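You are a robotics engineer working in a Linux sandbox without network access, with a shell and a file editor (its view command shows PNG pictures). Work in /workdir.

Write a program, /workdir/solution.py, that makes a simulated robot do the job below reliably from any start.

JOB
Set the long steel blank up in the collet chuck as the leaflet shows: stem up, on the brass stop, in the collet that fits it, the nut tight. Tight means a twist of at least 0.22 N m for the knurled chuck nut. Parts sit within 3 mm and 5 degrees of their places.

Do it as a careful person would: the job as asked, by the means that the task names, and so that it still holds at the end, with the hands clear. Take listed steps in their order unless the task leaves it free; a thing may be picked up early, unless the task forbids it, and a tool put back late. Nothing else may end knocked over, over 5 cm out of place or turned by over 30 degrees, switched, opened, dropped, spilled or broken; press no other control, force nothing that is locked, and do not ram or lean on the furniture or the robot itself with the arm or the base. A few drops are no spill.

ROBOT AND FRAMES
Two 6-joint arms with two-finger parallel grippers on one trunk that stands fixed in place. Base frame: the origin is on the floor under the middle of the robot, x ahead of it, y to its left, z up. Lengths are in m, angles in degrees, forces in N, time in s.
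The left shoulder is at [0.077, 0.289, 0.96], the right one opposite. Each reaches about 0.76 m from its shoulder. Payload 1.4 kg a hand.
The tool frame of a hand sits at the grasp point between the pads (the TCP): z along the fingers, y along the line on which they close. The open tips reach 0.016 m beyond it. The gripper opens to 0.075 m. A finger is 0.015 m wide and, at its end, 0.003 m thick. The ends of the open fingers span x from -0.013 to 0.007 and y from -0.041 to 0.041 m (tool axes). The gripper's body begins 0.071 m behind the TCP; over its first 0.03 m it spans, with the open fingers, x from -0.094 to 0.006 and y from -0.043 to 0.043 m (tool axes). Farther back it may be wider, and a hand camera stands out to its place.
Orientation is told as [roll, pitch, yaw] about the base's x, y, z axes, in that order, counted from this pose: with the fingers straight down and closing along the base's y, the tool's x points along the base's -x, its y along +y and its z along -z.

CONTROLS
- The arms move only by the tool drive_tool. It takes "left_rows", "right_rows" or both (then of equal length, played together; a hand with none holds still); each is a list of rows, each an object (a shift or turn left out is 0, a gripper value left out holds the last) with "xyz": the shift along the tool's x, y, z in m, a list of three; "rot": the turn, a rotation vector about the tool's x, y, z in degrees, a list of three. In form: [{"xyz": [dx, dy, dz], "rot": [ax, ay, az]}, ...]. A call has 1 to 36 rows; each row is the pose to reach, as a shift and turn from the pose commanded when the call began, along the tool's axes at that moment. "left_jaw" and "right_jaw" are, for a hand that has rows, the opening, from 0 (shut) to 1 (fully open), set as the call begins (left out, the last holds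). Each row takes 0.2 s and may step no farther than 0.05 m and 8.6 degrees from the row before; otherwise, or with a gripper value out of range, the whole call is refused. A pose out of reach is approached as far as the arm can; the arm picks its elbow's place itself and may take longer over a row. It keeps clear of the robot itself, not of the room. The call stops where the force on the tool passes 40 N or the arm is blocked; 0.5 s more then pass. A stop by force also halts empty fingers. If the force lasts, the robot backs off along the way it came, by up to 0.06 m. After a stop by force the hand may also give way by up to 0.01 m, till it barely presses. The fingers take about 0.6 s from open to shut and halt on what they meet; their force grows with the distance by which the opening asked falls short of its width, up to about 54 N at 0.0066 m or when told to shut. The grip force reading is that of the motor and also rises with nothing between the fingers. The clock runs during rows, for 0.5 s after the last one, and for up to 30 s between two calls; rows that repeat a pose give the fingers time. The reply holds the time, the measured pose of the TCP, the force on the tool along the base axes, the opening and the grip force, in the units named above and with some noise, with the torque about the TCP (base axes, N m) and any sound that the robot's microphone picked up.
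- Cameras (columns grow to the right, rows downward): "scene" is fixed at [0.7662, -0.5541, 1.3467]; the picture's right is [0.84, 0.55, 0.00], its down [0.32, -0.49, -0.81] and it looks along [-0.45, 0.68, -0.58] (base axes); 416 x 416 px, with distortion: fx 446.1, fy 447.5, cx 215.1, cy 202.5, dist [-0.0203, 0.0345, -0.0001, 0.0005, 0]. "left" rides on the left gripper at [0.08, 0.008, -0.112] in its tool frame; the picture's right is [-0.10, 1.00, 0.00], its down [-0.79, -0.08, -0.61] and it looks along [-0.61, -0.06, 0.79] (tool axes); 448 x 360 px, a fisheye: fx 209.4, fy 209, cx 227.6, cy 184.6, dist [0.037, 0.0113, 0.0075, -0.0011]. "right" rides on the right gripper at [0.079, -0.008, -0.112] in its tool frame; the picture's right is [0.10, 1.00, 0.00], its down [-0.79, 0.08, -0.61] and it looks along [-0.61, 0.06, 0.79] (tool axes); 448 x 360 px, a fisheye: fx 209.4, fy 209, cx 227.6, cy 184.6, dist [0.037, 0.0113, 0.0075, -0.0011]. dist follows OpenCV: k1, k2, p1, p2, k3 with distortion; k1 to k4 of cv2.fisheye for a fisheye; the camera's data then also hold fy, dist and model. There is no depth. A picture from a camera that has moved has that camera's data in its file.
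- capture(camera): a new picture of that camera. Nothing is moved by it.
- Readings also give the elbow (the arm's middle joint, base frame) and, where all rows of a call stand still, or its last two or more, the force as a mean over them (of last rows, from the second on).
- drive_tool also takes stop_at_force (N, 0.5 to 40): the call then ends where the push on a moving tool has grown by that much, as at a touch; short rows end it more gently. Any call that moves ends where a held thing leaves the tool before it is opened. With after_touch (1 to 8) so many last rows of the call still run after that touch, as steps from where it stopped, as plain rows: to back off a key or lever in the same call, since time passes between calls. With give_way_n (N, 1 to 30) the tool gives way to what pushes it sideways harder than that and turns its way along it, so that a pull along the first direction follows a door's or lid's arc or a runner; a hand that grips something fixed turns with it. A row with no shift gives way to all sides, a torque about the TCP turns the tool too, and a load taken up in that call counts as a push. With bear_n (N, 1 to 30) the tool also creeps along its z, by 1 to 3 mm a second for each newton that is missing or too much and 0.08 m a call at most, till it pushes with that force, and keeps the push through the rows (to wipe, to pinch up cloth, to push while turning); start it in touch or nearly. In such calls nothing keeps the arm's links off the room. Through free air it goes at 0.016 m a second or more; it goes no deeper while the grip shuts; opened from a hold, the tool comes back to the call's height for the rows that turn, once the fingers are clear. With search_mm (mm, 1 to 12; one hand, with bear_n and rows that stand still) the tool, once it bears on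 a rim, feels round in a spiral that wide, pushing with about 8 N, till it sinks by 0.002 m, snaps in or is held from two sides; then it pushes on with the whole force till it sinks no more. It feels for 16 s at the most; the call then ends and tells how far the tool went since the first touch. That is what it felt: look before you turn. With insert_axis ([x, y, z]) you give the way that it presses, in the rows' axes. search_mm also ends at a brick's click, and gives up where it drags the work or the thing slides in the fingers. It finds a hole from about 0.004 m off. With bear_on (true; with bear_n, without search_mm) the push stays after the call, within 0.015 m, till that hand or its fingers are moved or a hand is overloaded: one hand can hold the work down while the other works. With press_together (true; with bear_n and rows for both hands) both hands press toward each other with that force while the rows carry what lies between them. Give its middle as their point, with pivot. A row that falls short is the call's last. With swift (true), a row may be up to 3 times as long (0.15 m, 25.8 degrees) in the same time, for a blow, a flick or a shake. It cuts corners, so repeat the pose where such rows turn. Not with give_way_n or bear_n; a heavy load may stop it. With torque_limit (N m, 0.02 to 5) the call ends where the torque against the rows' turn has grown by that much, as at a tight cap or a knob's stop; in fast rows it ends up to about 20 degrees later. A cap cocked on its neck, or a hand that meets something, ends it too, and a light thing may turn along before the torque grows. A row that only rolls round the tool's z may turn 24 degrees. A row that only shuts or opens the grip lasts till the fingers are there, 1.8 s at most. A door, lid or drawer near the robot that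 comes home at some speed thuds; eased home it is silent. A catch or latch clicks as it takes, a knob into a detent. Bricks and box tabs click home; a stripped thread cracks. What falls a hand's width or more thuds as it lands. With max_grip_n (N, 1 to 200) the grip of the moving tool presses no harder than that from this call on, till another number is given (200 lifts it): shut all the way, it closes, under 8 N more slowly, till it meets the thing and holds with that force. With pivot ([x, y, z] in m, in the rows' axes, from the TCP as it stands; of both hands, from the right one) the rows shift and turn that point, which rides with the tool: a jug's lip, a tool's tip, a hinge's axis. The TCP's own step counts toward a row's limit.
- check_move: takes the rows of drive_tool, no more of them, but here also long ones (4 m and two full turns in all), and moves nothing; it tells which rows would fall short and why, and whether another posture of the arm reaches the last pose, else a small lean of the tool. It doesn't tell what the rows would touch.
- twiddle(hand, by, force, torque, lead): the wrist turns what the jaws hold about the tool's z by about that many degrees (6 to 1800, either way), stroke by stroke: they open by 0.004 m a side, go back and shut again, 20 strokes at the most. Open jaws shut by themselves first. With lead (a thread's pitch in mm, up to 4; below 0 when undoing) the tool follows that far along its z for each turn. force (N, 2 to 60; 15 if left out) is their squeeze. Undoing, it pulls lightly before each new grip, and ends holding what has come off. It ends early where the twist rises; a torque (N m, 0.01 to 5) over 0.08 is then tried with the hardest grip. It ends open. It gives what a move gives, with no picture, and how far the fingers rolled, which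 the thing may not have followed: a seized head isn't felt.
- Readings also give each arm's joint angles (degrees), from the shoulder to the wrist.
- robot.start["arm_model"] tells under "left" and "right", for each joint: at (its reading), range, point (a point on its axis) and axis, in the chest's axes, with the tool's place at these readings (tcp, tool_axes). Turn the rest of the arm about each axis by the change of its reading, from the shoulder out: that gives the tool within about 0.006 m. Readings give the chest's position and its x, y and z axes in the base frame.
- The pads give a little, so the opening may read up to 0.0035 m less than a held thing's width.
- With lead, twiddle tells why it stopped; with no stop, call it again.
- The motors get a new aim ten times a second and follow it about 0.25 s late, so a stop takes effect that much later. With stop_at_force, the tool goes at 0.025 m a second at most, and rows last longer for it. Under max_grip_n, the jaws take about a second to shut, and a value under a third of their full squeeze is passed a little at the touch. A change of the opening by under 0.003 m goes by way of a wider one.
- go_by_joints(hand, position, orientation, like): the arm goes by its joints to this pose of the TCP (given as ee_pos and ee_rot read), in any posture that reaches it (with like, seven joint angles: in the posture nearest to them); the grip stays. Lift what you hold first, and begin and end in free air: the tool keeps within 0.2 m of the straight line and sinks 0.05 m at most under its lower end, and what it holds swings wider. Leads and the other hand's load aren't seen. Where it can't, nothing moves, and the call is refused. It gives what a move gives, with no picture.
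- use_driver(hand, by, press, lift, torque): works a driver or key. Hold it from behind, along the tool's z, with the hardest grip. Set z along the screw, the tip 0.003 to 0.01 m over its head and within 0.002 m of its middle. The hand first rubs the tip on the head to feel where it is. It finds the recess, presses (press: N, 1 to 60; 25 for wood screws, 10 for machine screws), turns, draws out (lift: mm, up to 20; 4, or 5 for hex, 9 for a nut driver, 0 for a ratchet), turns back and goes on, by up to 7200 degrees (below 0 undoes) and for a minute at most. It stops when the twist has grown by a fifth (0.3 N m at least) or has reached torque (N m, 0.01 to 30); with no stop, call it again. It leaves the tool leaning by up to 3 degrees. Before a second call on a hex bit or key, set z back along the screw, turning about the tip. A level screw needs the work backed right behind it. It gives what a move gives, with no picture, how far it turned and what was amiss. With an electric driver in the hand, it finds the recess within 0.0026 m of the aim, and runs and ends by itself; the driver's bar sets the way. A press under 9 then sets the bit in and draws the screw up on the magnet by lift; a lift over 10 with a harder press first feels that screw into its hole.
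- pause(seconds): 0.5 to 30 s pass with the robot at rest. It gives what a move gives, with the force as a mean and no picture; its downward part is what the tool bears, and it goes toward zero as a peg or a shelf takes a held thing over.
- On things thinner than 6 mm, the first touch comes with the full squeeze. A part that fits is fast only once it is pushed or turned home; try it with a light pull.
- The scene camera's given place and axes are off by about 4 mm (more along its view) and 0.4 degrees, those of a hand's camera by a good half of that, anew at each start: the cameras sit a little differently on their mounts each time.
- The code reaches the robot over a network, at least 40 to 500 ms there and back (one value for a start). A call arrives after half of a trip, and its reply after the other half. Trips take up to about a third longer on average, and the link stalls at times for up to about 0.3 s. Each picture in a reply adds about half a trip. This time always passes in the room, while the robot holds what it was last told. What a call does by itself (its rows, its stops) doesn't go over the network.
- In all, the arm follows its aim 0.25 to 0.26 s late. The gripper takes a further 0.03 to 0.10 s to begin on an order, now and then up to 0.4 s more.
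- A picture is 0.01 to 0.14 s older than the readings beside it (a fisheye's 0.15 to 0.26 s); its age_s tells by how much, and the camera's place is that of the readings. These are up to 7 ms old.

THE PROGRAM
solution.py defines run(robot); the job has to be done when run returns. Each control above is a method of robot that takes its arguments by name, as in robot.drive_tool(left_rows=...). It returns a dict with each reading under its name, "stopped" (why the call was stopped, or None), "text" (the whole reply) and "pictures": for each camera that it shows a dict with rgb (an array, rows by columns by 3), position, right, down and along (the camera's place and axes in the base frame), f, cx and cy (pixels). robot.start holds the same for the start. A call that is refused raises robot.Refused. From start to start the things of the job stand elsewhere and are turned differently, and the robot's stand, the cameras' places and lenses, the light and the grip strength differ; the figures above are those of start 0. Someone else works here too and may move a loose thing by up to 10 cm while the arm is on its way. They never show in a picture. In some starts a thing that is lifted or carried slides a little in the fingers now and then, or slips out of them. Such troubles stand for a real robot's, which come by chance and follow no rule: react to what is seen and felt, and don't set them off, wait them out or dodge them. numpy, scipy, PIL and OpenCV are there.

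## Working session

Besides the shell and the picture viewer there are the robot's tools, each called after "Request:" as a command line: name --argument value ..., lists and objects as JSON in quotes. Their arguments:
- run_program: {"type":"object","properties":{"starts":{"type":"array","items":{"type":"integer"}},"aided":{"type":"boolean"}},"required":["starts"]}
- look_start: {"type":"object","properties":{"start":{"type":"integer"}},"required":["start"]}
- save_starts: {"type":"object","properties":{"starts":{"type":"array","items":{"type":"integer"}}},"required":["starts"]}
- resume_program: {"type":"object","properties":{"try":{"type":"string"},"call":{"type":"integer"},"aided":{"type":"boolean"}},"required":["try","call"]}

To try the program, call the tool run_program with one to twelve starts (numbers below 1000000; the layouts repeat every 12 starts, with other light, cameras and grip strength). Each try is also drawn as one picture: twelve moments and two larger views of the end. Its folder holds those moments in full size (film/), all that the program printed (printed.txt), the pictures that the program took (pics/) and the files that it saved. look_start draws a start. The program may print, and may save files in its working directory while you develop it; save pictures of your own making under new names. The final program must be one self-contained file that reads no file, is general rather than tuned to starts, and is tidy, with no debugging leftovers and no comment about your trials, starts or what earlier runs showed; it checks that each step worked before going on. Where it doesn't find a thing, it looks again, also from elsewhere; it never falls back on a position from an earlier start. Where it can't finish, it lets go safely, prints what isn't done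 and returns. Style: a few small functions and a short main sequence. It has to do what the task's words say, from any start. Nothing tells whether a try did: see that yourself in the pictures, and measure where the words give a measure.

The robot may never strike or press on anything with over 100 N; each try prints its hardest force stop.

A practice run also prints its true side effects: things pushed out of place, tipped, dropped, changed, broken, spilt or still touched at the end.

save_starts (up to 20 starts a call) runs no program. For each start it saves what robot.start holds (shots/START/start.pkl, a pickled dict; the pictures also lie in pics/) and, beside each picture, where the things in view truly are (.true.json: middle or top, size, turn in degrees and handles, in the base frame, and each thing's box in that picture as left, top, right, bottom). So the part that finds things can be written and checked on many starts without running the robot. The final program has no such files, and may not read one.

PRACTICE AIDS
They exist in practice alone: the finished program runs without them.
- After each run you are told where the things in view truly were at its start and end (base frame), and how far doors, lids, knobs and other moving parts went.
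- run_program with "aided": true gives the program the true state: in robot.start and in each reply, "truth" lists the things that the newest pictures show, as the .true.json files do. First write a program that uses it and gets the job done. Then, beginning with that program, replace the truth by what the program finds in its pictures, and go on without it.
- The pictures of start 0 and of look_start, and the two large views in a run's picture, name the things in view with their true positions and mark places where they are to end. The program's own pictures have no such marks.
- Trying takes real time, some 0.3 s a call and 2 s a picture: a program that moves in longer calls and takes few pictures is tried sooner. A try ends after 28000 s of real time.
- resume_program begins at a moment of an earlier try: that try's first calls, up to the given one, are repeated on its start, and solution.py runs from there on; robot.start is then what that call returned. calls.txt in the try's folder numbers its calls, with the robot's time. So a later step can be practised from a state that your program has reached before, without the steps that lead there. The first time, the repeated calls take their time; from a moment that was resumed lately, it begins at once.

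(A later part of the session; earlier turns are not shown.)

View /workdir/v/m.png

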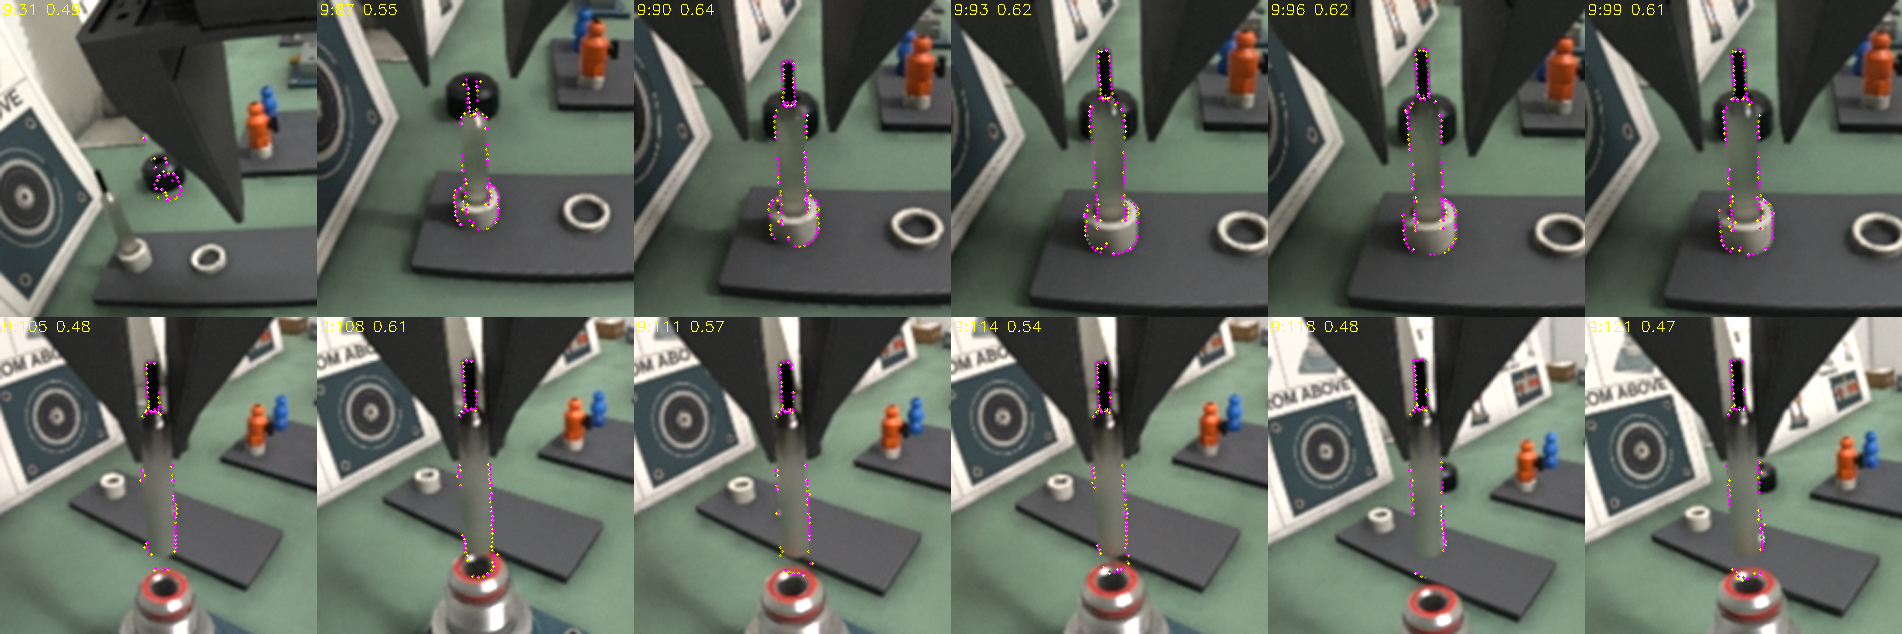

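```bash
cd /workdir; ls; ls dev; wc -l dev/p*.py dev/dbg.py; cat dev/p1.py
```

```text
dev
pics
runs
shots
solution.py
start0
v
b.sh
ba.pkl
base.py
cam.py
dbg.py
dims1.py
dims2.py
ed.py
fake.py
fits.py
kin.py
leaf.py
mont.py
moved.py
o.sh
obs.pkl
off.py
p1.py
p2.py
p3.py
p3_old.py
p4.py
p4_old.py
partpics.py
rings.py
t1.py
t10.py
t11.py
t12.py
t13.py
t14.py
t15.py
t16.py
t17.py
t18.py
t19.py
t2.py
t20.py
t21.py
t22.py
t23.py
t3.py
t4.py
t5.py
t6.py
t7.py
t8.py
t9.py
x_hand.py
  293 dev/p1.py
  389 dev/p2.py
  250 dev/p3.py
  161 dev/p3_old.py
  262 dev/p4.py
  252 dev/p4_old.py
   10 dev/partpics.py
   54 dev/dbg.py
 1671 total
"""Set the long steel blank up in the collet chuck: brass stop, collet, blank, nut."""
import cv2
import numpy as np
from numpy.linalg import inv, norm
from scipy.spatial.transform import Rotation

MM, DEG = 0.001, np.pi / 180
X, Y, Z = np.eye(3)
BENCH, BOARD, MOUTH = 0.72, 0.01, 0.076


class Trouble(Exception):
    """A step did not work."""


class Lost(Trouble):
    """A part is no longer where it was."""


# ---------------------------------------------------------------- geometry

def pose(shift=(0, 0, 0), turn=(0, 0, 0)):
    """The 4 x 4 pose with this shift and this rotation vector."""
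    frame = np.eye(4)
    frame[:3, :3], frame[:3, 3] = cv2.Rodrigues(np.array(turn, float))[0], shift
    return frame


def rotvec(frame):
    return Rotation.from_matrix(frame[:3, :3]).as_rotvec()


def placed(frame, points):
    return np.asarray(points) @ frame[:3, :3].T + frame[:3, 3]


def unit(vectors):
    return vectors / (norm(vectors, axis=-1, keepdims=True) + 1e-12)


def heading(angle):
    return np.stack([np.cos(angle), np.sin(angle), 0 * angle], -1)


def turned_solid(*profile):
    """Points on a convex turned shape, given as (radius, height) pairs in mm."""
    return np.concatenate([r * heading(np.arange(0, 360, 7.5) * DEG) + z * Z for r, z in profile]) * MM


DOWN = pose(turn=np.pi * Y)


def hand_pose(point, yaw, lean):
    """Fingers down at the point, leaning forward by `lean` and closing on a level line."""
    return pose(point, yaw * Z) @ pose(turn=-lean * Y) @ DOWN


# ---------------------------------------------------------------- the robot's build

UPPER_ARM, FOREARM, WRIST_DROP, HAND = 0.264, np.array([-0.06, 0, 0.245]), 0.074, np.array([0.044, 0, 0.1663])
JOINT_RANGE = np.array([[-100, -60, 24, -88, -88, -118], [100, 118, 170, 88, 88, 118]]) * DEG
JAW = 0.075
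FINGER = np.array([[-57, 1.9, -43.6], [-6.5, 0, 15.5], [5.7, 0, 15.2], [6.1, 2.55, 15.6],
                   [6.1, 7.4, -11.8], [7.5, 25.5, -58.8]]) * MM


def links(sign, q):
    """The frames of the elbow, the wrist and the TCP at these joint angles."""
    elbow = pose([0.06, 0.3 * sign, 0.96], q[0] * Z) @ pose(0.02 * X, q[1] * Y) @ pose(UPPER_ARM * Z, q[2] * Y)
    wrist = elbow @ pose(FOREARM, (q[3] - np.pi) * Y)
    return elbow, wrist, wrist @ pose(-WRIST_DROP * Z, q[4] * X) @ pose(turn=q[5] * Z) @ DOWN @ pose(HAND)


def joints(sign, tcp):
    """The joint angles for a pose of the TCP; out of reach, the elbow comes out straight."""
    x, y, z = placed(tcp, -HAND) - [0.06, 0.3 * sign, 0.96]
    swing = np.arctan2(y, x)
    rest = pose(turn=-swing * Z) @ tcp @ DOWN
    pitch = np.arctan2(rest[0, 2], rest[2, 2])
    out, up = np.hypot(x, y) - 0.02 + WRIST_DROP * np.sin(pitch), z + WRIST_DROP * np.cos(pitch)
    fore = norm(FOREARM)
    bend = np.arccos(np.clip((out ** 2 + up ** 2 - UPPER_ARM ** 2 - fore ** 2) / (2 * UPPER_ARM * fore), -1, 1))
    shoulder = np.arctan2(out, up) - np.arctan2(fore * np.sin(bend), UPPER_ARM + fore * np.cos(bend))
    elbow = bend + np.arctan2(-FOREARM[0], FOREARM[2])
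    return np.array([swing, shoulder, elbow, pitch + np.pi - shoulder - elbow,
                     -np.arcsin(rest[1, 2]), np.arctan2(rest[1, 0], rest[1, 1])])


def joint_room(q):
    return min((q - JOINT_RANGE[0]).min(), (JOINT_RANGE[1] - q).min())


# ---------------------------------------------------------------- estimation

class Belief:
    """A Kalman filter over named quantities: the errors of the arms and the places of things."""

    def __init__(self):
        self.mean, self.cov, self.slots = np.zeros(0), np.zeros((0, 0)), {}

    def __getitem__(self, name):
        return self.mean[self.slots[name]]

    def __contains__(self, name):
        return name in self.slots

    def spread(self, name):
        return self.cov[np.ix_(self.slots[name], self.slots[name])]

    def put(self, name, mean, sigma):
        """Start a quantity afresh."""
        if name not in self:
            self.slots[name] = len(self.mean) + np.arange(len(mean))
            self.mean, self.cov = np.pad(self.mean, (0, len(mean))), np.pad(self.cov, (0, len(mean)))
        self.loosen(name, sigma, keep=0)
        self.mean[self.slots[name]] = mean

    def loosen(self, name, sigma, keep=1):
        """Scale a quantity by `keep` and let it drift by `sigma`."""
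        at, scale = self.slots[name], np.ones(len(self.mean))
        scale[at] = keep
        self.mean, self.cov = self.mean * scale, self.cov * np.outer(scale, scale)
        self.cov[at, at] += np.square(sigma)

    def update(self, names, misfit, trust=1):
        """Take in measurements. misfit() gives a row for each, in sigmas; outliers lose their weight."""
        at = np.concatenate([self.slots[name] for name in names])
        prior = self.mean.copy()
        for tolerance in (60, 20, 8, 4, 3, 3):
            miss, slopes = misfit(), []
            for i in at:
                self.mean[i] += 1e-6
                slopes.append((misfit() - miss) / 1e-6)
                self.mean[i] -= 1e-6
            weight = trust / np.sqrt(1 + (miss ** 2).sum(1, keepdims=True) / tolerance ** 2)
            slope = (slopes * weight).reshape(len(at), -1).T
            spread = self.cov[:, at] @ slope.T
            gain = spread @ inv(slope @ spread[at] + np.eye(miss.size))
            self.mean = prior + gain @ (slope @ (self.mean - prior)[at] - (miss * weight).ravel())
        self.cov = self.cov - gain @ spread.T
        self.cov = (self.cov + self.cov.T) / 2


# ---------------------------------------------------------------- pictures

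BRIGHT, RED, YELLOW, BLUE = np.float32([[0.7, 0.3, 0], [1, -0.7, -0.3], [0.8, 0.2, -1], [-0.8, -0.2, 1]])
ANY_TINT = np.transpose([BRIGHT, RED])


def is_green(r, g, b):
    return (g > 1.08 * r) & (g > 1.08 * b) & (g > 30)


def is_teal(r, g, b):
    return (b > 1.17 * r) & (g > 1.1 * r) & (b > 0.98 * g) & (b < 1.35 * g)


def is_white(r, g, b):
    return (r > 115) & (g < 1.08 * r)


def is_steel(r, g, b):
    return (r > 75) & (g < 1.08 * r) & (b > 0.8 * r)


def is_brass(r, g, b):
    return (r > 1.4 * b) & (g > 1.4 * b) & (g > 0.65 * r)


def is_red(r, g, b):
    return (r > 1.12 * g) & (r - g > 3.5 * (g - b)) & (r > 1.15 * b) & (r > 60)


def is_black(r, g, b):
    return (r < 64) & (g < 60) & (g < 1.12 * r + 5)


def is_grey(r, g, b):
    return (r < 115) & (g < 1.06 * r) & (b < 1.25 * r)


def is_plastic(r, g, b):
    return (r > 1.6 * g) & (g > 1.4 * b) | (b > 1.8 * r) & (b > 1.4 * g)


class View:
    """A picture, balanced on the green of the bench, and the way from places to its pixels."""

    def __init__(self, picture, arm=None):
        self.lens, self.arm = picture, arm
        self.given = np.eye(4)
        self.given[:3] = np.transpose([picture[key] for key in ("right", "down", "along", "position")])
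        rgb = np.float32(picture["rgb"])
        r, g, b = cv2.split(cv2.blur(rgb, (5, 5)) + 4)
        bench = rgb[(g * g > 1.25 * r * b) & (g > 35)]
        self.rgb = rgb * np.float32([95, 112, 95]) / np.median(bench, 0) if len(bench) > 500 else rgb
        self.open = cv2.erode(np.uint8(r + g + b > 18), np.ones((3, 3)), borderValue=0)
        if arm:
            self.q, self.width = arm.q, arm.width
            self.open = cv2.circle(self.open * 0, (round(picture["cx"]), round(picture["cy"])), 238, 1, -1)
            for piece in arm.pieces():
                corners = cv2.convexHull(np.int32(self.pixels(piece, arm.mount()).round()))
                cv2.fillConvexPoly(self.open, corners, 0)
            self.open = cv2.erode(self.open, np.ones((3, 3)), borderValue=0)

    def hand(self):
        return self.arm.tcp(self.q)

    def camera(self):
        return self.hand() @ self.arm.mount() if self.arm else self.given

    def pixels(self, points, camera=None):
        x, y, z = np.moveaxis(placed(inv(self.camera() if camera is None else camera), points), -1, 0)
        lens, radius = self.lens, np.hypot(x, y) + 1e-9
        fisheye = lens.get("model") == "fisheye"
        ideal = np.arctan2(radius, z) if fisheye else radius / np.maximum(z, 0.01)
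        terms = enumerate(lens.get("dist", [])[:4 if fisheye else 2], 1)
        scale = ideal * (1 + sum(k * ideal ** (2 * n) for n, k in terms)) / radius
        return np.stack([lens["cx"] + lens["f"] * x * scale, lens["cy"] + lens.get("fy", lens["f"]) * y * scale], -1)

    def at(self, pixels):
        """The colours at an array of pixels; NaN where the camera sees nothing or its own hand."""
        table = np.resize(np.float32(pixels), (pixels.size // 512 + 1, 256, 2))
        colours = cv2.remap(self.rgb, table, None, cv2.INTER_CUBIC)
        colours[cv2.remap(self.open, table, None, cv2.INTER_NEAREST) == 0] = np.nan
        return np.resize(colours, (*pixels.shape[:-1], 3))

    def tone(self, tint, pixels, floor=20):
        """How much of a tint there is at these pixels; with a low floor, shade only adds a constant."""
        return np.log((np.maximum(self.at(pixels), 0) + floor) / (80 + floor)) @ tint * (80 + floor)

    def colours(self, points):
        return np.moveaxis(self.at(self.pixels(points)) + 4, -1, 0)

    def shows(self, test, points):
        return test(*self.colours(points))


def grid(centre, half, step):
    ticks = np.arange(-round(half / step), round(half / step) + 1) * step
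    return centre + ticks[:, None, None] * X + ticks[None, :, None] * Y


def share(mask, inner, outer, step):
    """For each cell of a grid, the share of the ring round it in which the mask holds."""
    radius = norm(grid(0, outer, step), axis=2)
    ring = np.float32((radius >= inner) & (radius <= outer))
    return cv2.filter2D(np.float32(mask), -1, ring / ring.sum(), borderType=cv2.BORDER_CONSTANT)


def summit(before, top, after):
    """Where the parabola through three evenly spaced values has its top."""
    return np.clip(0.5 * (before - after) / np.minimum(before - 2 * top + after, -1e-6), -1, 1)


# name: tint, inner and outer radius, darkness of the middle, height
RINGS = {"chuck": (BRIGHT, 2.0 * MM, 4.9 * MM, 0.9, BENCH + 12 * MM),
         "yellow ring": (YELLOW, 5 * MM, 10.7 * MM, 0, BENCH + 46 * MM),
         "blue ring": (BLUE, 4 * MM, 10.7 * MM, 0, BENCH + 46 * MM),
         "collet seat": (BRIGHT, 10.2 * MM, 13.7 * MM, 0, BENCH + 17.3 * MM),
         "stop seat": (BRIGHT, 8.5 * MM, 12.2 * MM, 0, BENCH + 14.5 * MM)}
BOLTS = np.array([[-41, -32.5, 0], [41, -32.5, 0], [41, 32.5, 0], [-41, 32.5, 0]]) * MM


def ring_matches(view, name, centre, reach, step=0.5 * MM):
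    """Where, near a place, the view shows a level ring of this kind: (likeness, place), the best first."""
    tint, inner, outer, dark, height = RINGS[name]
    radius = norm(grid(0, outer + 2.5 * MM, step), axis=2)
    disc = np.float32(radius <= outer + 2.2 * MM)
    ring = np.float32((1 + dark) * np.tanh((radius - inner) / (0.9 * MM)) - np.tanh((radius - outer) / (0.9 * MM)))
    ring = (ring - np.average(ring, weights=disc)) * disc
    places = grid(np.r_[centre[:2], height], reach + outer + 2.5 * MM, step)
    patch = view.tone(tint, view.pixels(places))
    hidden, patch = np.float32(np.isnan(patch)), np.nan_to_num(patch)
    fit, total, squares, hidden = (cv2.matchTemplate(a, b, cv2.TM_CCORR) for a, b in
                                   ((patch, ring), (patch, disc), (patch ** 2, disc), (hidden, disc)))
    like = fit / norm(ring) / np.sqrt(abs(squares - total ** 2 / disc.sum()) + 25 * disc.sum())
    peaks = (like == cv2.dilate(like, np.ones((7, 7)))) & (like > 0.6) & (hidden < 0.5)
    found = [(like[i, j], places[i + len(disc) // 2, j + len(disc) // 2]
              + step * (summit(*like[i - 1:i + 2, j]) * X + summit(*like[i, j - 1:j + 2]) * Y))
             for i, j in np.argwhere(peaks[1:-1, 1:-1]) + 1]
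    return sorted(found, key=lambda match: -match[0])


def steepest(image, pixels, normals, reach):
    """The steepest fall of an image along each normal, or of a colour image the steepest change: place, steepness."""
    steps = np.arange(-reach - 1.5, reach + 1.51, 0.5)
    profile = image(pixels[:, None] + steps[:, None] * normals[:, None])
    fall = profile[:, :-4] + profile[:, 1:-3] - profile[:, 3:-1] - profile[:, 4:]
    fall = (fall if fall.ndim == 2 else norm(fall, axis=2)) / 3
    rows, best = np.arange(len(fall)), np.nan_to_num(fall[:, 1:-1]).argmax(1) + 1
    offset = steps[best + 2] + 0.5 * summit(fall[rows, best - 1], fall[rows, best], fall[rows, best + 1])
    return pixels + np.nan_to_num(offset)[:, None] * normals, np.where(abs(offset) < reach, fall[rows, best], 0)
```

```bash
cd /workdir; cat dev/p2.py
```

```text
# ---------------------------------------------------------------- arms

class Arm:
    """An arm. Its poses are the true ones: the readings, corrected by the errors learnt from pictures."""

    PLAY = np.array([0.07, 0.06, 0.06, 0.1, 0.1, 0.12]) * DEG
    BACKLASH = 0.127 * DEG

    def __init__(self, robot, belief, side):
        self.robot, self.belief, self.side, self.sign = robot, belief, side, 1 if side == "left" else -1
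        self.errors = [side + kind for kind in (" offsets", " sag", " play", " mount", " shoulder")]
        sigmas = (np.array([1.2, 1.8, 1.5, 2.5, 2.5, 2.5]) * DEG, np.full(3, 0.2 * DEG), self.PLAY,
                  np.array([2.2, 1.5, 2.4, 3, 3, 3]) * MM, np.array([6, 6, 2]) * MM)
        for name, sigma in zip(self.errors, sigmas):
            belief.put(name, 0 * sigma, sigma)
        self.q = np.zeros(6)
        self.note(robot.start)
        self.given_mount = inv(self.reading) @ View(robot.start["pictures"][side]).given
        self.seen_at, self.calibrated, self.held = self.q, False, None

    def note(self, reply, swings=()):
        """Keep the readings of a reply. The first joint trails its motor, which came by way of `swings`."""
        turn = Rotation.from_euler("xyz", reply[self.side + "_ee_rot"], degrees=True).as_rotvec()
        self.reading = pose(reply[self.side + "_ee_pos"], turn) @ DOWN
        q, swing = joints(self.sign, self.reading), self.q[0]
        for motor in [motor for motor in swings if abs(motor - q[0]) > 0.5 * DEG] + [q[0]]:
            swing = np.clip(swing, motor - self.BACKLASH, motor + self.BACKLASH)
        self.q, self.width = np.r_[swing, q[1:]], reply[self.side + "_grip_width"]
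        self.force = np.array(reply.get(self.side + "_mean force", reply[self.side + "_contact_force"]))
        self.torque = np.array(reply[self.side + "_wrist_torque"])
        return reply["stopped"]

    def error(self, q):
        """How far the joints truly are from these readings: offsets, play, and sag and slack under gravity."""
        offsets, sag, play = (self.belief[name] for name in self.errors[:3])
        levers = np.sin(np.cumsum(q[1:4]))
        slack = self.BACKLASH * np.tanh([14 * levers[2], -6 * q[4]])
        return offsets + play + np.r_[0, (sag + 0.33 * DEG) * levers, 0, 0] + np.r_[0, 0, 0, slack, 0]

    def tcp(self, q=None):
        q = self.q if q is None else q
        return pose(self.belief[self.errors[4]]) @ links(self.sign, q + self.error(q))[2]

    def readings_at(self, tcp):
        q = joints(self.sign, pose(-self.belief[self.errors[4]]) @ tcp)
        return q - self.error(q - self.error(q))

    def room(self, tcp):
        """How far the joints are from their limits at a pose."""
        q = self.readings_at(tcp)
        return min(joint_room(q), joint_room(q + self.error(q)) + 6 * DEG)

    def mount(self):
        shift, turn = self.belief[self.errors[3]].reshape(2, 3)
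        return pose(shift) @ self.given_mount @ pose(turn=turn)

    def pieces(self):
        """The convex pieces of the hand that its camera sees, in the tool frame."""
        finger = np.r_[FINGER, [[0.007, 0.025, -0.073], [-0.08, 0, -0.073]]] + self.width / 2 * Y
        body = [[x, y * side, z] for x, y, z in ((0.006, 0.06, -0.068), (-0.03, 0.06, -0.058), (-0.01, 0.03, -0.14))
                for side in (-1, 0, 1)]
        return [finger[1:5], finger[1:5] * [1, -1, 1], finger[[0, 1, 4, 5, 6, 7]],
                finger[[0, 1, 4, 5, 6, 7]] * [1, -1, 1], np.array(body)]

    def spheres(self, tcp, width):
        """Spheres (x, y, z, radius) that cover the arm's end and its load."""
        elbow, wrist, _ = links(self.sign, joints(self.sign, tcp))
        finger = np.array([[3, 1, 13, 3], [-4, 1, 13, 3], [3, 2, 3, 4], [-13, 2, 3, 4], [2, 3, -10, 5], [-23, 3, -10, 5],
                           [0, 6, -25, 7], [-34, 6, -25, 7], [-4, 10, -43, 10], [-45, 10, -43, 10],
                           [-7, 13, -64, 15], [-33, 13, -64, 15], [-59, 13, -64, 15], [-84, 13, -64, 15]]) * MM
        finger[:, 1] += width / 2
        body = np.array([[x, y, -80, 20] for x in (-14, -44, -76) for y in (-26, 0, 26)]
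                        + [[x, 4 * self.sign, -120, 12] for x in (5, 25, 45, 65)]
                        + [[-44, 0, -120, 34], [-44, 0, -165, 38], [87, 8 * self.sign, -121, 20]]) * MM
        spheres = np.r_[finger, finger * [1, -1, 1, 1], body]
        if self.held:
            spheres = np.r_[spheres, np.c_[placed(self.held.anchor, self.held.rim_spheres), np.full(12, 0.004)]]
        spheres[:, :3] = placed(tcp, spheres[:, :3])
        forearm = np.linspace(elbow[:3, 3], wrist[:3, 3], 4)
        return np.r_[spheres, np.c_[np.r_[forearm, placed(wrist, [[0.065, 0, -WRIST_DROP]])], np.full(5, 0.05)]]

    def drive(self, poses, width=None, **options):
        """Go through these poses; tell why the move was stopped, if it was."""
        way = np.array([self.readings_at(tcp) for tcp in poses])
        steps = [inv(links(self.sign, self.q)[2]) @ links(self.sign, q)[2] for q in way]
        rows = [{"xyz": step[:3, 3].tolist(), "rot": (rotvec(step) / DEG).tolist()} for step in steps]
        if width is not None:
            options[self.side + "_jaw"] = float(np.clip(width / JAW, 0, 1))
        stopped = self.note(self.robot.drive_tool(**{self.side + "_rows": rows}, **options), way[:, 0])
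        self.check_grip()
        return stopped

    def check_grip(self):
        if self.held and self.width < 1.3 * self.held.radius:
            part = self.let_go()
            part.fallen = True
            raise Lost(f"the {part.name} slipped out of the fingers")

    def let_go(self):
        """Open the fingers from what they hold."""
        part, self.held = self.held, None
        part.put(part.frame(), LOOSE)
        self.drive([self.tcp()] * 2, 2 * part.radius + 0.012)
        return part

    def line(self, goal, step=0.02, fraction=1):
        """The poses on the straight way to a goal, or on a fraction of that way."""
        start = self.tcp()
        way = inv(start) @ goal
        count = int(np.clip(max(norm(way[:3, 3]) / step, norm(rotvec(way)) / (6 * DEG)) + 1, 1, 32))
        return [start @ pose(way[:3, 3] * t, rotvec(way) * t) for t in np.linspace(0, fraction, count + 1)[1:]]

    def view(self):
        """A new picture from this hand, at rest."""
        self.note(self.robot.pause(seconds=0.5))
        self.check_grip()
        keep = np.exp(-abs(self.q - self.seen_at).max() / (30 * DEG) - 0.06)
        self.belief.loosen(self.errors[2], self.PLAY * np.sqrt(1 - keep ** 2), keep)
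        self.seen_at = self.q
        return View(self.robot.capture(camera=self.side)["pictures"][self.side], self)


# ---------------------------------------------------------------- the bench

class Bench:
    """What is known of the bench: its landmarks, the parts and what stands in the way."""

    def __init__(self, robot):
        self.robot, self.belief = robot, Belief()
        self.arms = [Arm(robot, self.belief, side) for side in ("left", "right")]
        self.views, self.posts, self.loose = [], {}, make_parts(self.belief)
        self.arm = self.leaflet = None

    def chuck(self, height):
        return np.r_[self.belief["chuck"][:2], BENCH + height]

    def landmarks(self):
        marks = [("chuck", bolt) for bolt in placed(pose(self.chuck(0), self.belief["chuck"][2] * Z), BOLTS)]
        marks += [(name, self.belief[name]) for name in list(RINGS)[1:] if name in self.belief]
        return [(name, np.r_[place[:2], RINGS[name][-1]]) for name, place in marks]

    def register(self, view, seen):
        """Correct the arm and the landmarks by the places at which a view shows landmarks {index: place}."""
        pixels = view.pixels(list(seen.values()))
        names = [self.landmarks()[i][0] for i in seen]
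        sigma = np.array([[0.2 if name == "chuck" else 0.5 if "seat" in name else 0.3] for name in names])
        self.belief.update(view.arm.errors + sorted(set(names)), lambda: (
            view.pixels(np.array([place for _, place in self.landmarks()])[list(seen)]) - pixels) / sigma)

    def look(self, arm):
        """Take a picture from a hand and learn from the landmarks in it where the hand is."""
        view, seen = arm.view(), {}
        for i, (name, place) in enumerate(self.landmarks()):
            sight = view.camera()[:3, 3] - place
            if sight[2] > (0.6 if "seat" in name else 0.35) * norm(sight):
                seen.update({i: found for _, found in ring_matches(view, name, place, 0.008 if arm.calibrated else 0.012)[:1]})
        if seen:
            self.register(view, seen)
        self.views.append(view)
        return view

    def vacant(self, places):
        """Which of these places are before the leaflet and not taken by a landmark."""
        vacant = placed(inv(self.leaflet), places)[..., 0] < 0.005
        for _, mark in self.landmarks()[4:]:
            vacant &= norm((places - mark)[..., :2], axis=-1) > 0.02
        return vacant

    def clearance(self, spheres, but=()):
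        """The least distance of these spheres from the bench and what stands on it."""
        centres, radii = spheres[:, :3], spheres[:, 3]
        gaps = [centres[:, 2] - BENCH + np.where(radii > 0.011, -0.008, 0.015)]
        if self.leaflet is not None:
            gaps.append(-placed(inv(self.leaflet), centres)[:, 0] - 0.008 * (radii > 0.011))
        parts = {part.name: part.posts() for part in self.loose if part.anchor is not None and not part.holder}
        for name, posts in {**self.posts, **parts}.items():
            for x, y, radius, top in posts if name not in but else ():
                beside, above = np.hypot(centres[:, 0] - x, centres[:, 1] - y) - radius, centres[:, 2] - top
                gaps.append(np.where(np.minimum(beside, above) > 0, np.hypot(beside, above), np.maximum(beside, above)))
        return (np.min(gaps, 0) - radii).min()


def route(bench, arm, goal, width):
    """The way to a goal, up, across and down, that keeps clear of things with the least lift."""
    def ascent(tcp):
        way, inward = [tcp], -heading(arm.readings_at(tcp)[0])
        for lift in np.arange(0.01, BENCH + 0.28 - tcp[2, 3], 0.01):
            tries = (pose(lift * Z + back * inward) @ tcp for back in np.arange(0, lift, 0.005))
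            way += [next((raised for raised in tries if arm.room(raised) > 0), way[-1])]
        return way[::2]

    options, ascents = [], (ascent(arm.tcp()), ascent(goal))
    for height, fold in [(height, 0) for height in np.arange(0.04, 0.29, 0.04)] + [(0.12, 20), (0.2, 20)]:
        up, down = (way[:1] + [tcp for tcp in way[1:] if tcp[2, 3] < BENCH + height] for way in ascents)
        ends = arm.readings_at(up[-1]), arm.readings_at(down[-1])
        count = int((abs(ends[1] - ends[0]).sum() / DEG + 3 * fold) / 7.5) + 2
        across = np.linspace(*ends, count) + np.outer(np.sin(np.linspace(0, np.pi, count)), [0, -fold, fold, 0, 0, 0]) * DEG
        way = up[1:] + [arm.tcp(q) for q in across[1:-1]] + down[::-1]
        gaps = np.array([bench.clearance(arm.spheres(tcp, max(width, arm.width))) for tcp in way])
        options.append(((np.maximum(0, 1 - gaps / 0.04) ** 4).sum() + height / 5 + fold / 400, way))
    return min(options, key=lambda option: option[0])[1]


def travel(bench, arm, goal, width=None):
    """Take a hand to a goal through free air."""
    way = route(bench, arm, goal, width or 0)
    for first in range(0, len(way), 20):
        stopped = arm.drive(way[first:first + 20], width if first == 0 else None)
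        if stopped:
            raise Trouble("the arm was stopped on its way: " + stopped)


def park(bench, arm):
    travel(bench, arm, hand_pose([0.19, 0.4 * arm.sign, 1.0], 20 * DEG * arm.sign, 0))


def strain(bench, arm, tcp, width, but=(), roomy=0.02):
    """How awkward a pose is: 0 with room to spare, infinite out of reach or in collision."""
    room = arm.room(tcp)
    gap = bench.clearance(arm.spheres(tcp, width), but) if room > 0 else -1
    return np.inf if gap < 0 else max(0, 1 - room / (12 * DEG)) ** 2 + 3 * max(0, 1 - gap / roomy) ** 2


def vantage(bench, arm, point, yaw, lean, back=0.12):
    """A pose from which the hand looks at a point, as near to this yaw and lean as it can."""
    def cost(option):
        return strain(bench, arm, option[1], JAW, roomy=0.06) + option[0]

    options = [(abs(a) / 40 + abs(b * DEG - lean) / (20 * DEG), hand_pose(point, yaw + a * DEG, b * DEG) @ pose(-back * Z))
               for a in range(-90, 91, 15) for b in range(0, 51, 10)]
    best = min(options, key=cost)
    return best[1] if cost(best) < np.inf else None


# ---------------------------------------------------------------- finding things

def chuck_candidates(views):
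    """Places that look like the chuck's teal plate on the green bench, the likeliest first."""
    step = 4 * MM
    places, score = grid([0.45, 0, BENCH + 0.012], 0.64, step)[85:-75], 0
    for view in views:
        sight = view.camera()[:3, 3] - places
        teal = view.shows(is_teal, places) & (sight[..., 2] > 0.5 * norm(sight, axis=2))
        like = share(teal, 0.02, 0.046, step) * (1 - share(teal, 0.062, 0.08, step)) ** 4
        like *= share(view.shows(is_green, places), 0.06, 0.08, step)
        score = score + (0.5 * cv2.dilate(like, np.ones((15, 15))) + 0.1 * like if view.arm else like)
    for _ in range(4):
        best = places[np.unravel_index(score.argmax(), score.shape)]
        if score.max() > 0.15:
            yield best
        score[norm(places - best, axis=2) < 0.09] = 0


def find_leaflet(views, chuck):
    """The frame of the leaflet's face, x pointing into it; its foot runs along the bench's front edge."""
    depths, best = np.arange(-0.16, 0.34, 0.003), (0.5, None)
    for angle in np.arange(-80, 81) * DEG:
        places = np.r_[chuck[:2], BENCH + 0.002] + depths[:, None, None] * heading(angle)
        places = places + np.arange(-0.2, 0.25, 0.01)[:, None] * heading(angle - np.pi / 2)
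        green, white = (np.array([view.shows(test, places) for view in views]) for test in (is_green, is_white))
        foot = (green[:, :-4] & white[:, 4:]).any(0).mean(1) * (depths[2:-2] > 0.12)
        front = (~green[:, :-4] & green[:, 4:]).any(0).mean(1) * (depths[2:-2] < -0.04)
        foot = np.convolve(foot, [0.3, 0.4, 0.3], "same")
        if foot.max() + front.max() / 2 > best[0]:
            best = foot.max() + front.max() / 2, pose(places[foot.argmax() + 2, 20], angle * Z)
    return None if best[1] is None else best[1] @ pose(turn=20 * DEG * Y)


def find_bolts(view, near):
    """The turn of the chuck's plate and the places of its bolts {index: place}, if the view shows three."""
    found = ring_matches(view, "chuck", near, 0.1, 0.6 * MM)[:14]
    best = (0, None)
    for a, b in ((a, b) for _, a in found for _, b in found if abs(norm(a - b) - 2 * BOLTS[1, 0]) < 0.01):
        turn = np.arctan2(*(b - a)[1::-1])
        corners = placed(pose(a, turn * Z), (BOLTS - BOLTS[0]) * norm(a - b) / (2 * BOLTS[1, 0]))
        bolts = {i: match for i in range(4) for match in found[::-1] if norm(match[1] - corners[i]) < 0.007}
        score = sum(like for like, _ in bolts.values())
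        if len(bolts) > 2 and score > best[0] and view.shows(is_teal, grid(corners.mean(0), 0.04, 0.004)).mean() > 0.1:
            best = score, (turn, {i: bolts[i][1] for i in bolts})
    return best[1]


def fit_mount(arm, views):
    """Learn where the camera sits from the outline of the open fingers."""
    light = cv2.GaussianBlur(np.mean([view.rgb @ BRIGHT for view in views], 0), (0, 0), 0.7)
    sides = np.diff(FINGER, axis=0)
    spots = np.r_[np.linspace(0.35, 0.95, 8), 1.3, 1.6, 2.4, 2.5, 2.6, np.linspace(3.15, 3.85, 6), np.linspace(4.1, 4.7, 8)]
    along = sides[spots.astype(int)]
    points = FINGER[spots.astype(int)] + along * (spots % 1)[:, None] + JAW / 2 * Y
    points, along = np.r_[points, points * [1, -1, 1]], np.r_[along, along * [-1, 1, -1]]

    def pixels(shift=0):
        return views[0].pixels(points + shift * along, arm.mount())

    for reach, sigma in ((9, 4), (4, 2), (2, 0.4)):
        normals = unit(pixels(0.01) - pixels()) @ [[0, -1], [1, 0]]
        image = -np.log(light + 10) if reach > 2 else -light
        found, _ = steepest(lambda at: cv2.remap(image, np.float32(at), None, cv2.INTER_CUBIC), pixels(), normals, reach)
        arm.belief.update(arm.errors[3:], lambda: ((pixels() - found) * normals).sum(1, keepdims=True) / sigma)


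def bearing(arm, point):
    return np.arctan2(point[1] - 0.3 * arm.sign, point[0] - 0.06)


def sight_chuck(bench, arm, near):
    """Look for the chuck's bolts near a place; if they are there, tie this arm to them."""
    for turn, lean, aside in ((0, 0, 0.03), (40, 0, 0.03), (-40, 0, 0.03), (0, 10, -0.02)):
        point = near + aside * heading(bearing(arm, near))
        goal = vantage(bench, arm, point, bearing(arm, near) + turn * DEG, lean * DEG, 0.14)
        if goal is None:
            continue
        travel(bench, arm, goal, JAW)
        view = arm.view()
        found = find_bolts(view, near)
        if found:
            if "chuck" not in bench.belief:
                bench.belief.put("chuck", np.r_[near[:2], found[0]], [0.015, 0.015, 0.2])
            halves = round((found[0] - bench.belief["chuck"][2]) / np.pi)
            bench.register(view, {(i + 2 * halves) % 4: place for i, place in found[1].items()})
            bench.views.append(view)
            return True
    return False


def find_rings(bench):
    """Take the coloured rings and the empty seats on the grey boards as further landmarks."""
    def is_new(view, place):
        board = np.r_[place[:2], BENCH + BOARD] + turned_solid((24, 0))
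        return view.shows(is_grey, board).mean() > 0.4 and all(norm(place - mark) > 0.03 for _, mark in bench.landmarks())

    for name in [name for name in list(RINGS)[1:] if name not in bench.belief]:
        found = [(like, place) for view in bench.views[-3:]
                 for like, place in ring_matches(view, name, bench.chuck(0), 0.26, 1.3 * MM)[:4] if like > 0.75 and is_new(view, place)]
        votes = [sum(like for like, other in found if norm(other - place) < 0.005) for _, place in found]
        if max(votes, default=0) > 1.6:
            bench.belief.put(name, found[np.argmax(votes)][1][:2], 0.005)


def calibrate(bench, arm):
    """Look at the chuck and its surroundings from several sides, to learn the errors of an arm."""
    for turn, lean, aside in ((35, 0, 0), (70, 0, 0.04), (40, 20, 0.08), (0, 35, 0), (-35, 15, 0.06), (-70, 0, 0), (0, 15, 0.08)):
        yaw = bearing(arm, bench.chuck(0)) + arm.sign * turn * DEG
        goal = vantage(bench, arm, bench.chuck(0.012) + aside * heading(yaw), yaw, lean * DEG, 0.13)
        if goal is not None:
            travel(bench, arm, goal, JAW)
            bench.look(arm)
            find_rings(bench)
    fit_mount(arm, [view for view in bench.views if view.arm is arm])
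    arm.calibrated = True


def find_posts(bench):
    """Upright cylinders (x, y, radius, top) round the chuck, the spare collets and the hose parts."""
    places = grid(bench.chuck(0.035), 0.42, 0.006)
    plastic = sum(view.shows(is_plastic, places) for view in bench.views)
    seen = sum(view.shows(lambda r, g, b: r == r, places) for view in bench.views)
    hoses = []
    for place in places[(plastic > 0.7 * seen) & (seen > 1) & (placed(inv(bench.leaflet), places)[..., 0] < -0.01)]:
        if all(norm(place[:2] - post[:2]) > 0.01 for post in hoses):
            hoses.append((*place[:2], 0.012, BENCH + 0.068))
    marks = [(x, y, 0.014, z) for _, (x, y, z) in bench.landmarks()]
    if "collet seat" in bench.belief and "blue ring" in bench.belief:
        marks.append((*2 * bench.belief["collet seat"] - bench.belief["blue ring"], 0.014, BENCH + 0.046))
    return {"hoses": hoses, "marks": marks,
            "chuck": [(*bench.chuck(0)[:2], radius, BENCH + top) for radius, top in ((0.031, 0.032), (0.023, 0.052))],
            "nose": [(*bench.chuck(0)[:2], 0.015, BENCH + MOUTH)]}


def survey(bench):
    views = [View(bench.robot.start["pictures"][arm.side], arm) for arm in bench.arms]
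    for arm in bench.arms:
        park(bench, arm)
    scene = View(bench.robot.capture(camera="scene")["pictures"]["scene"])
    for near in chuck_candidates(views + [scene]):
        if bench.leaflet is None:
            bench.leaflet = find_leaflet([scene], near)
        arm = bench.arm = bench.arms[0 if near[1] > -0.02 else 1]
        bench.posts["all"] = [(*near[:2], 0.5, BENCH + 0.1)]
        if sight_chuck(bench, arm, near):
            calibrate(bench, arm)
            for part in bench.loose:
                locate(bench, bench.views, part)
            bench.posts = find_posts(bench)
            return
        park(bench, arm)
    raise Trouble("the chuck was not found")
```

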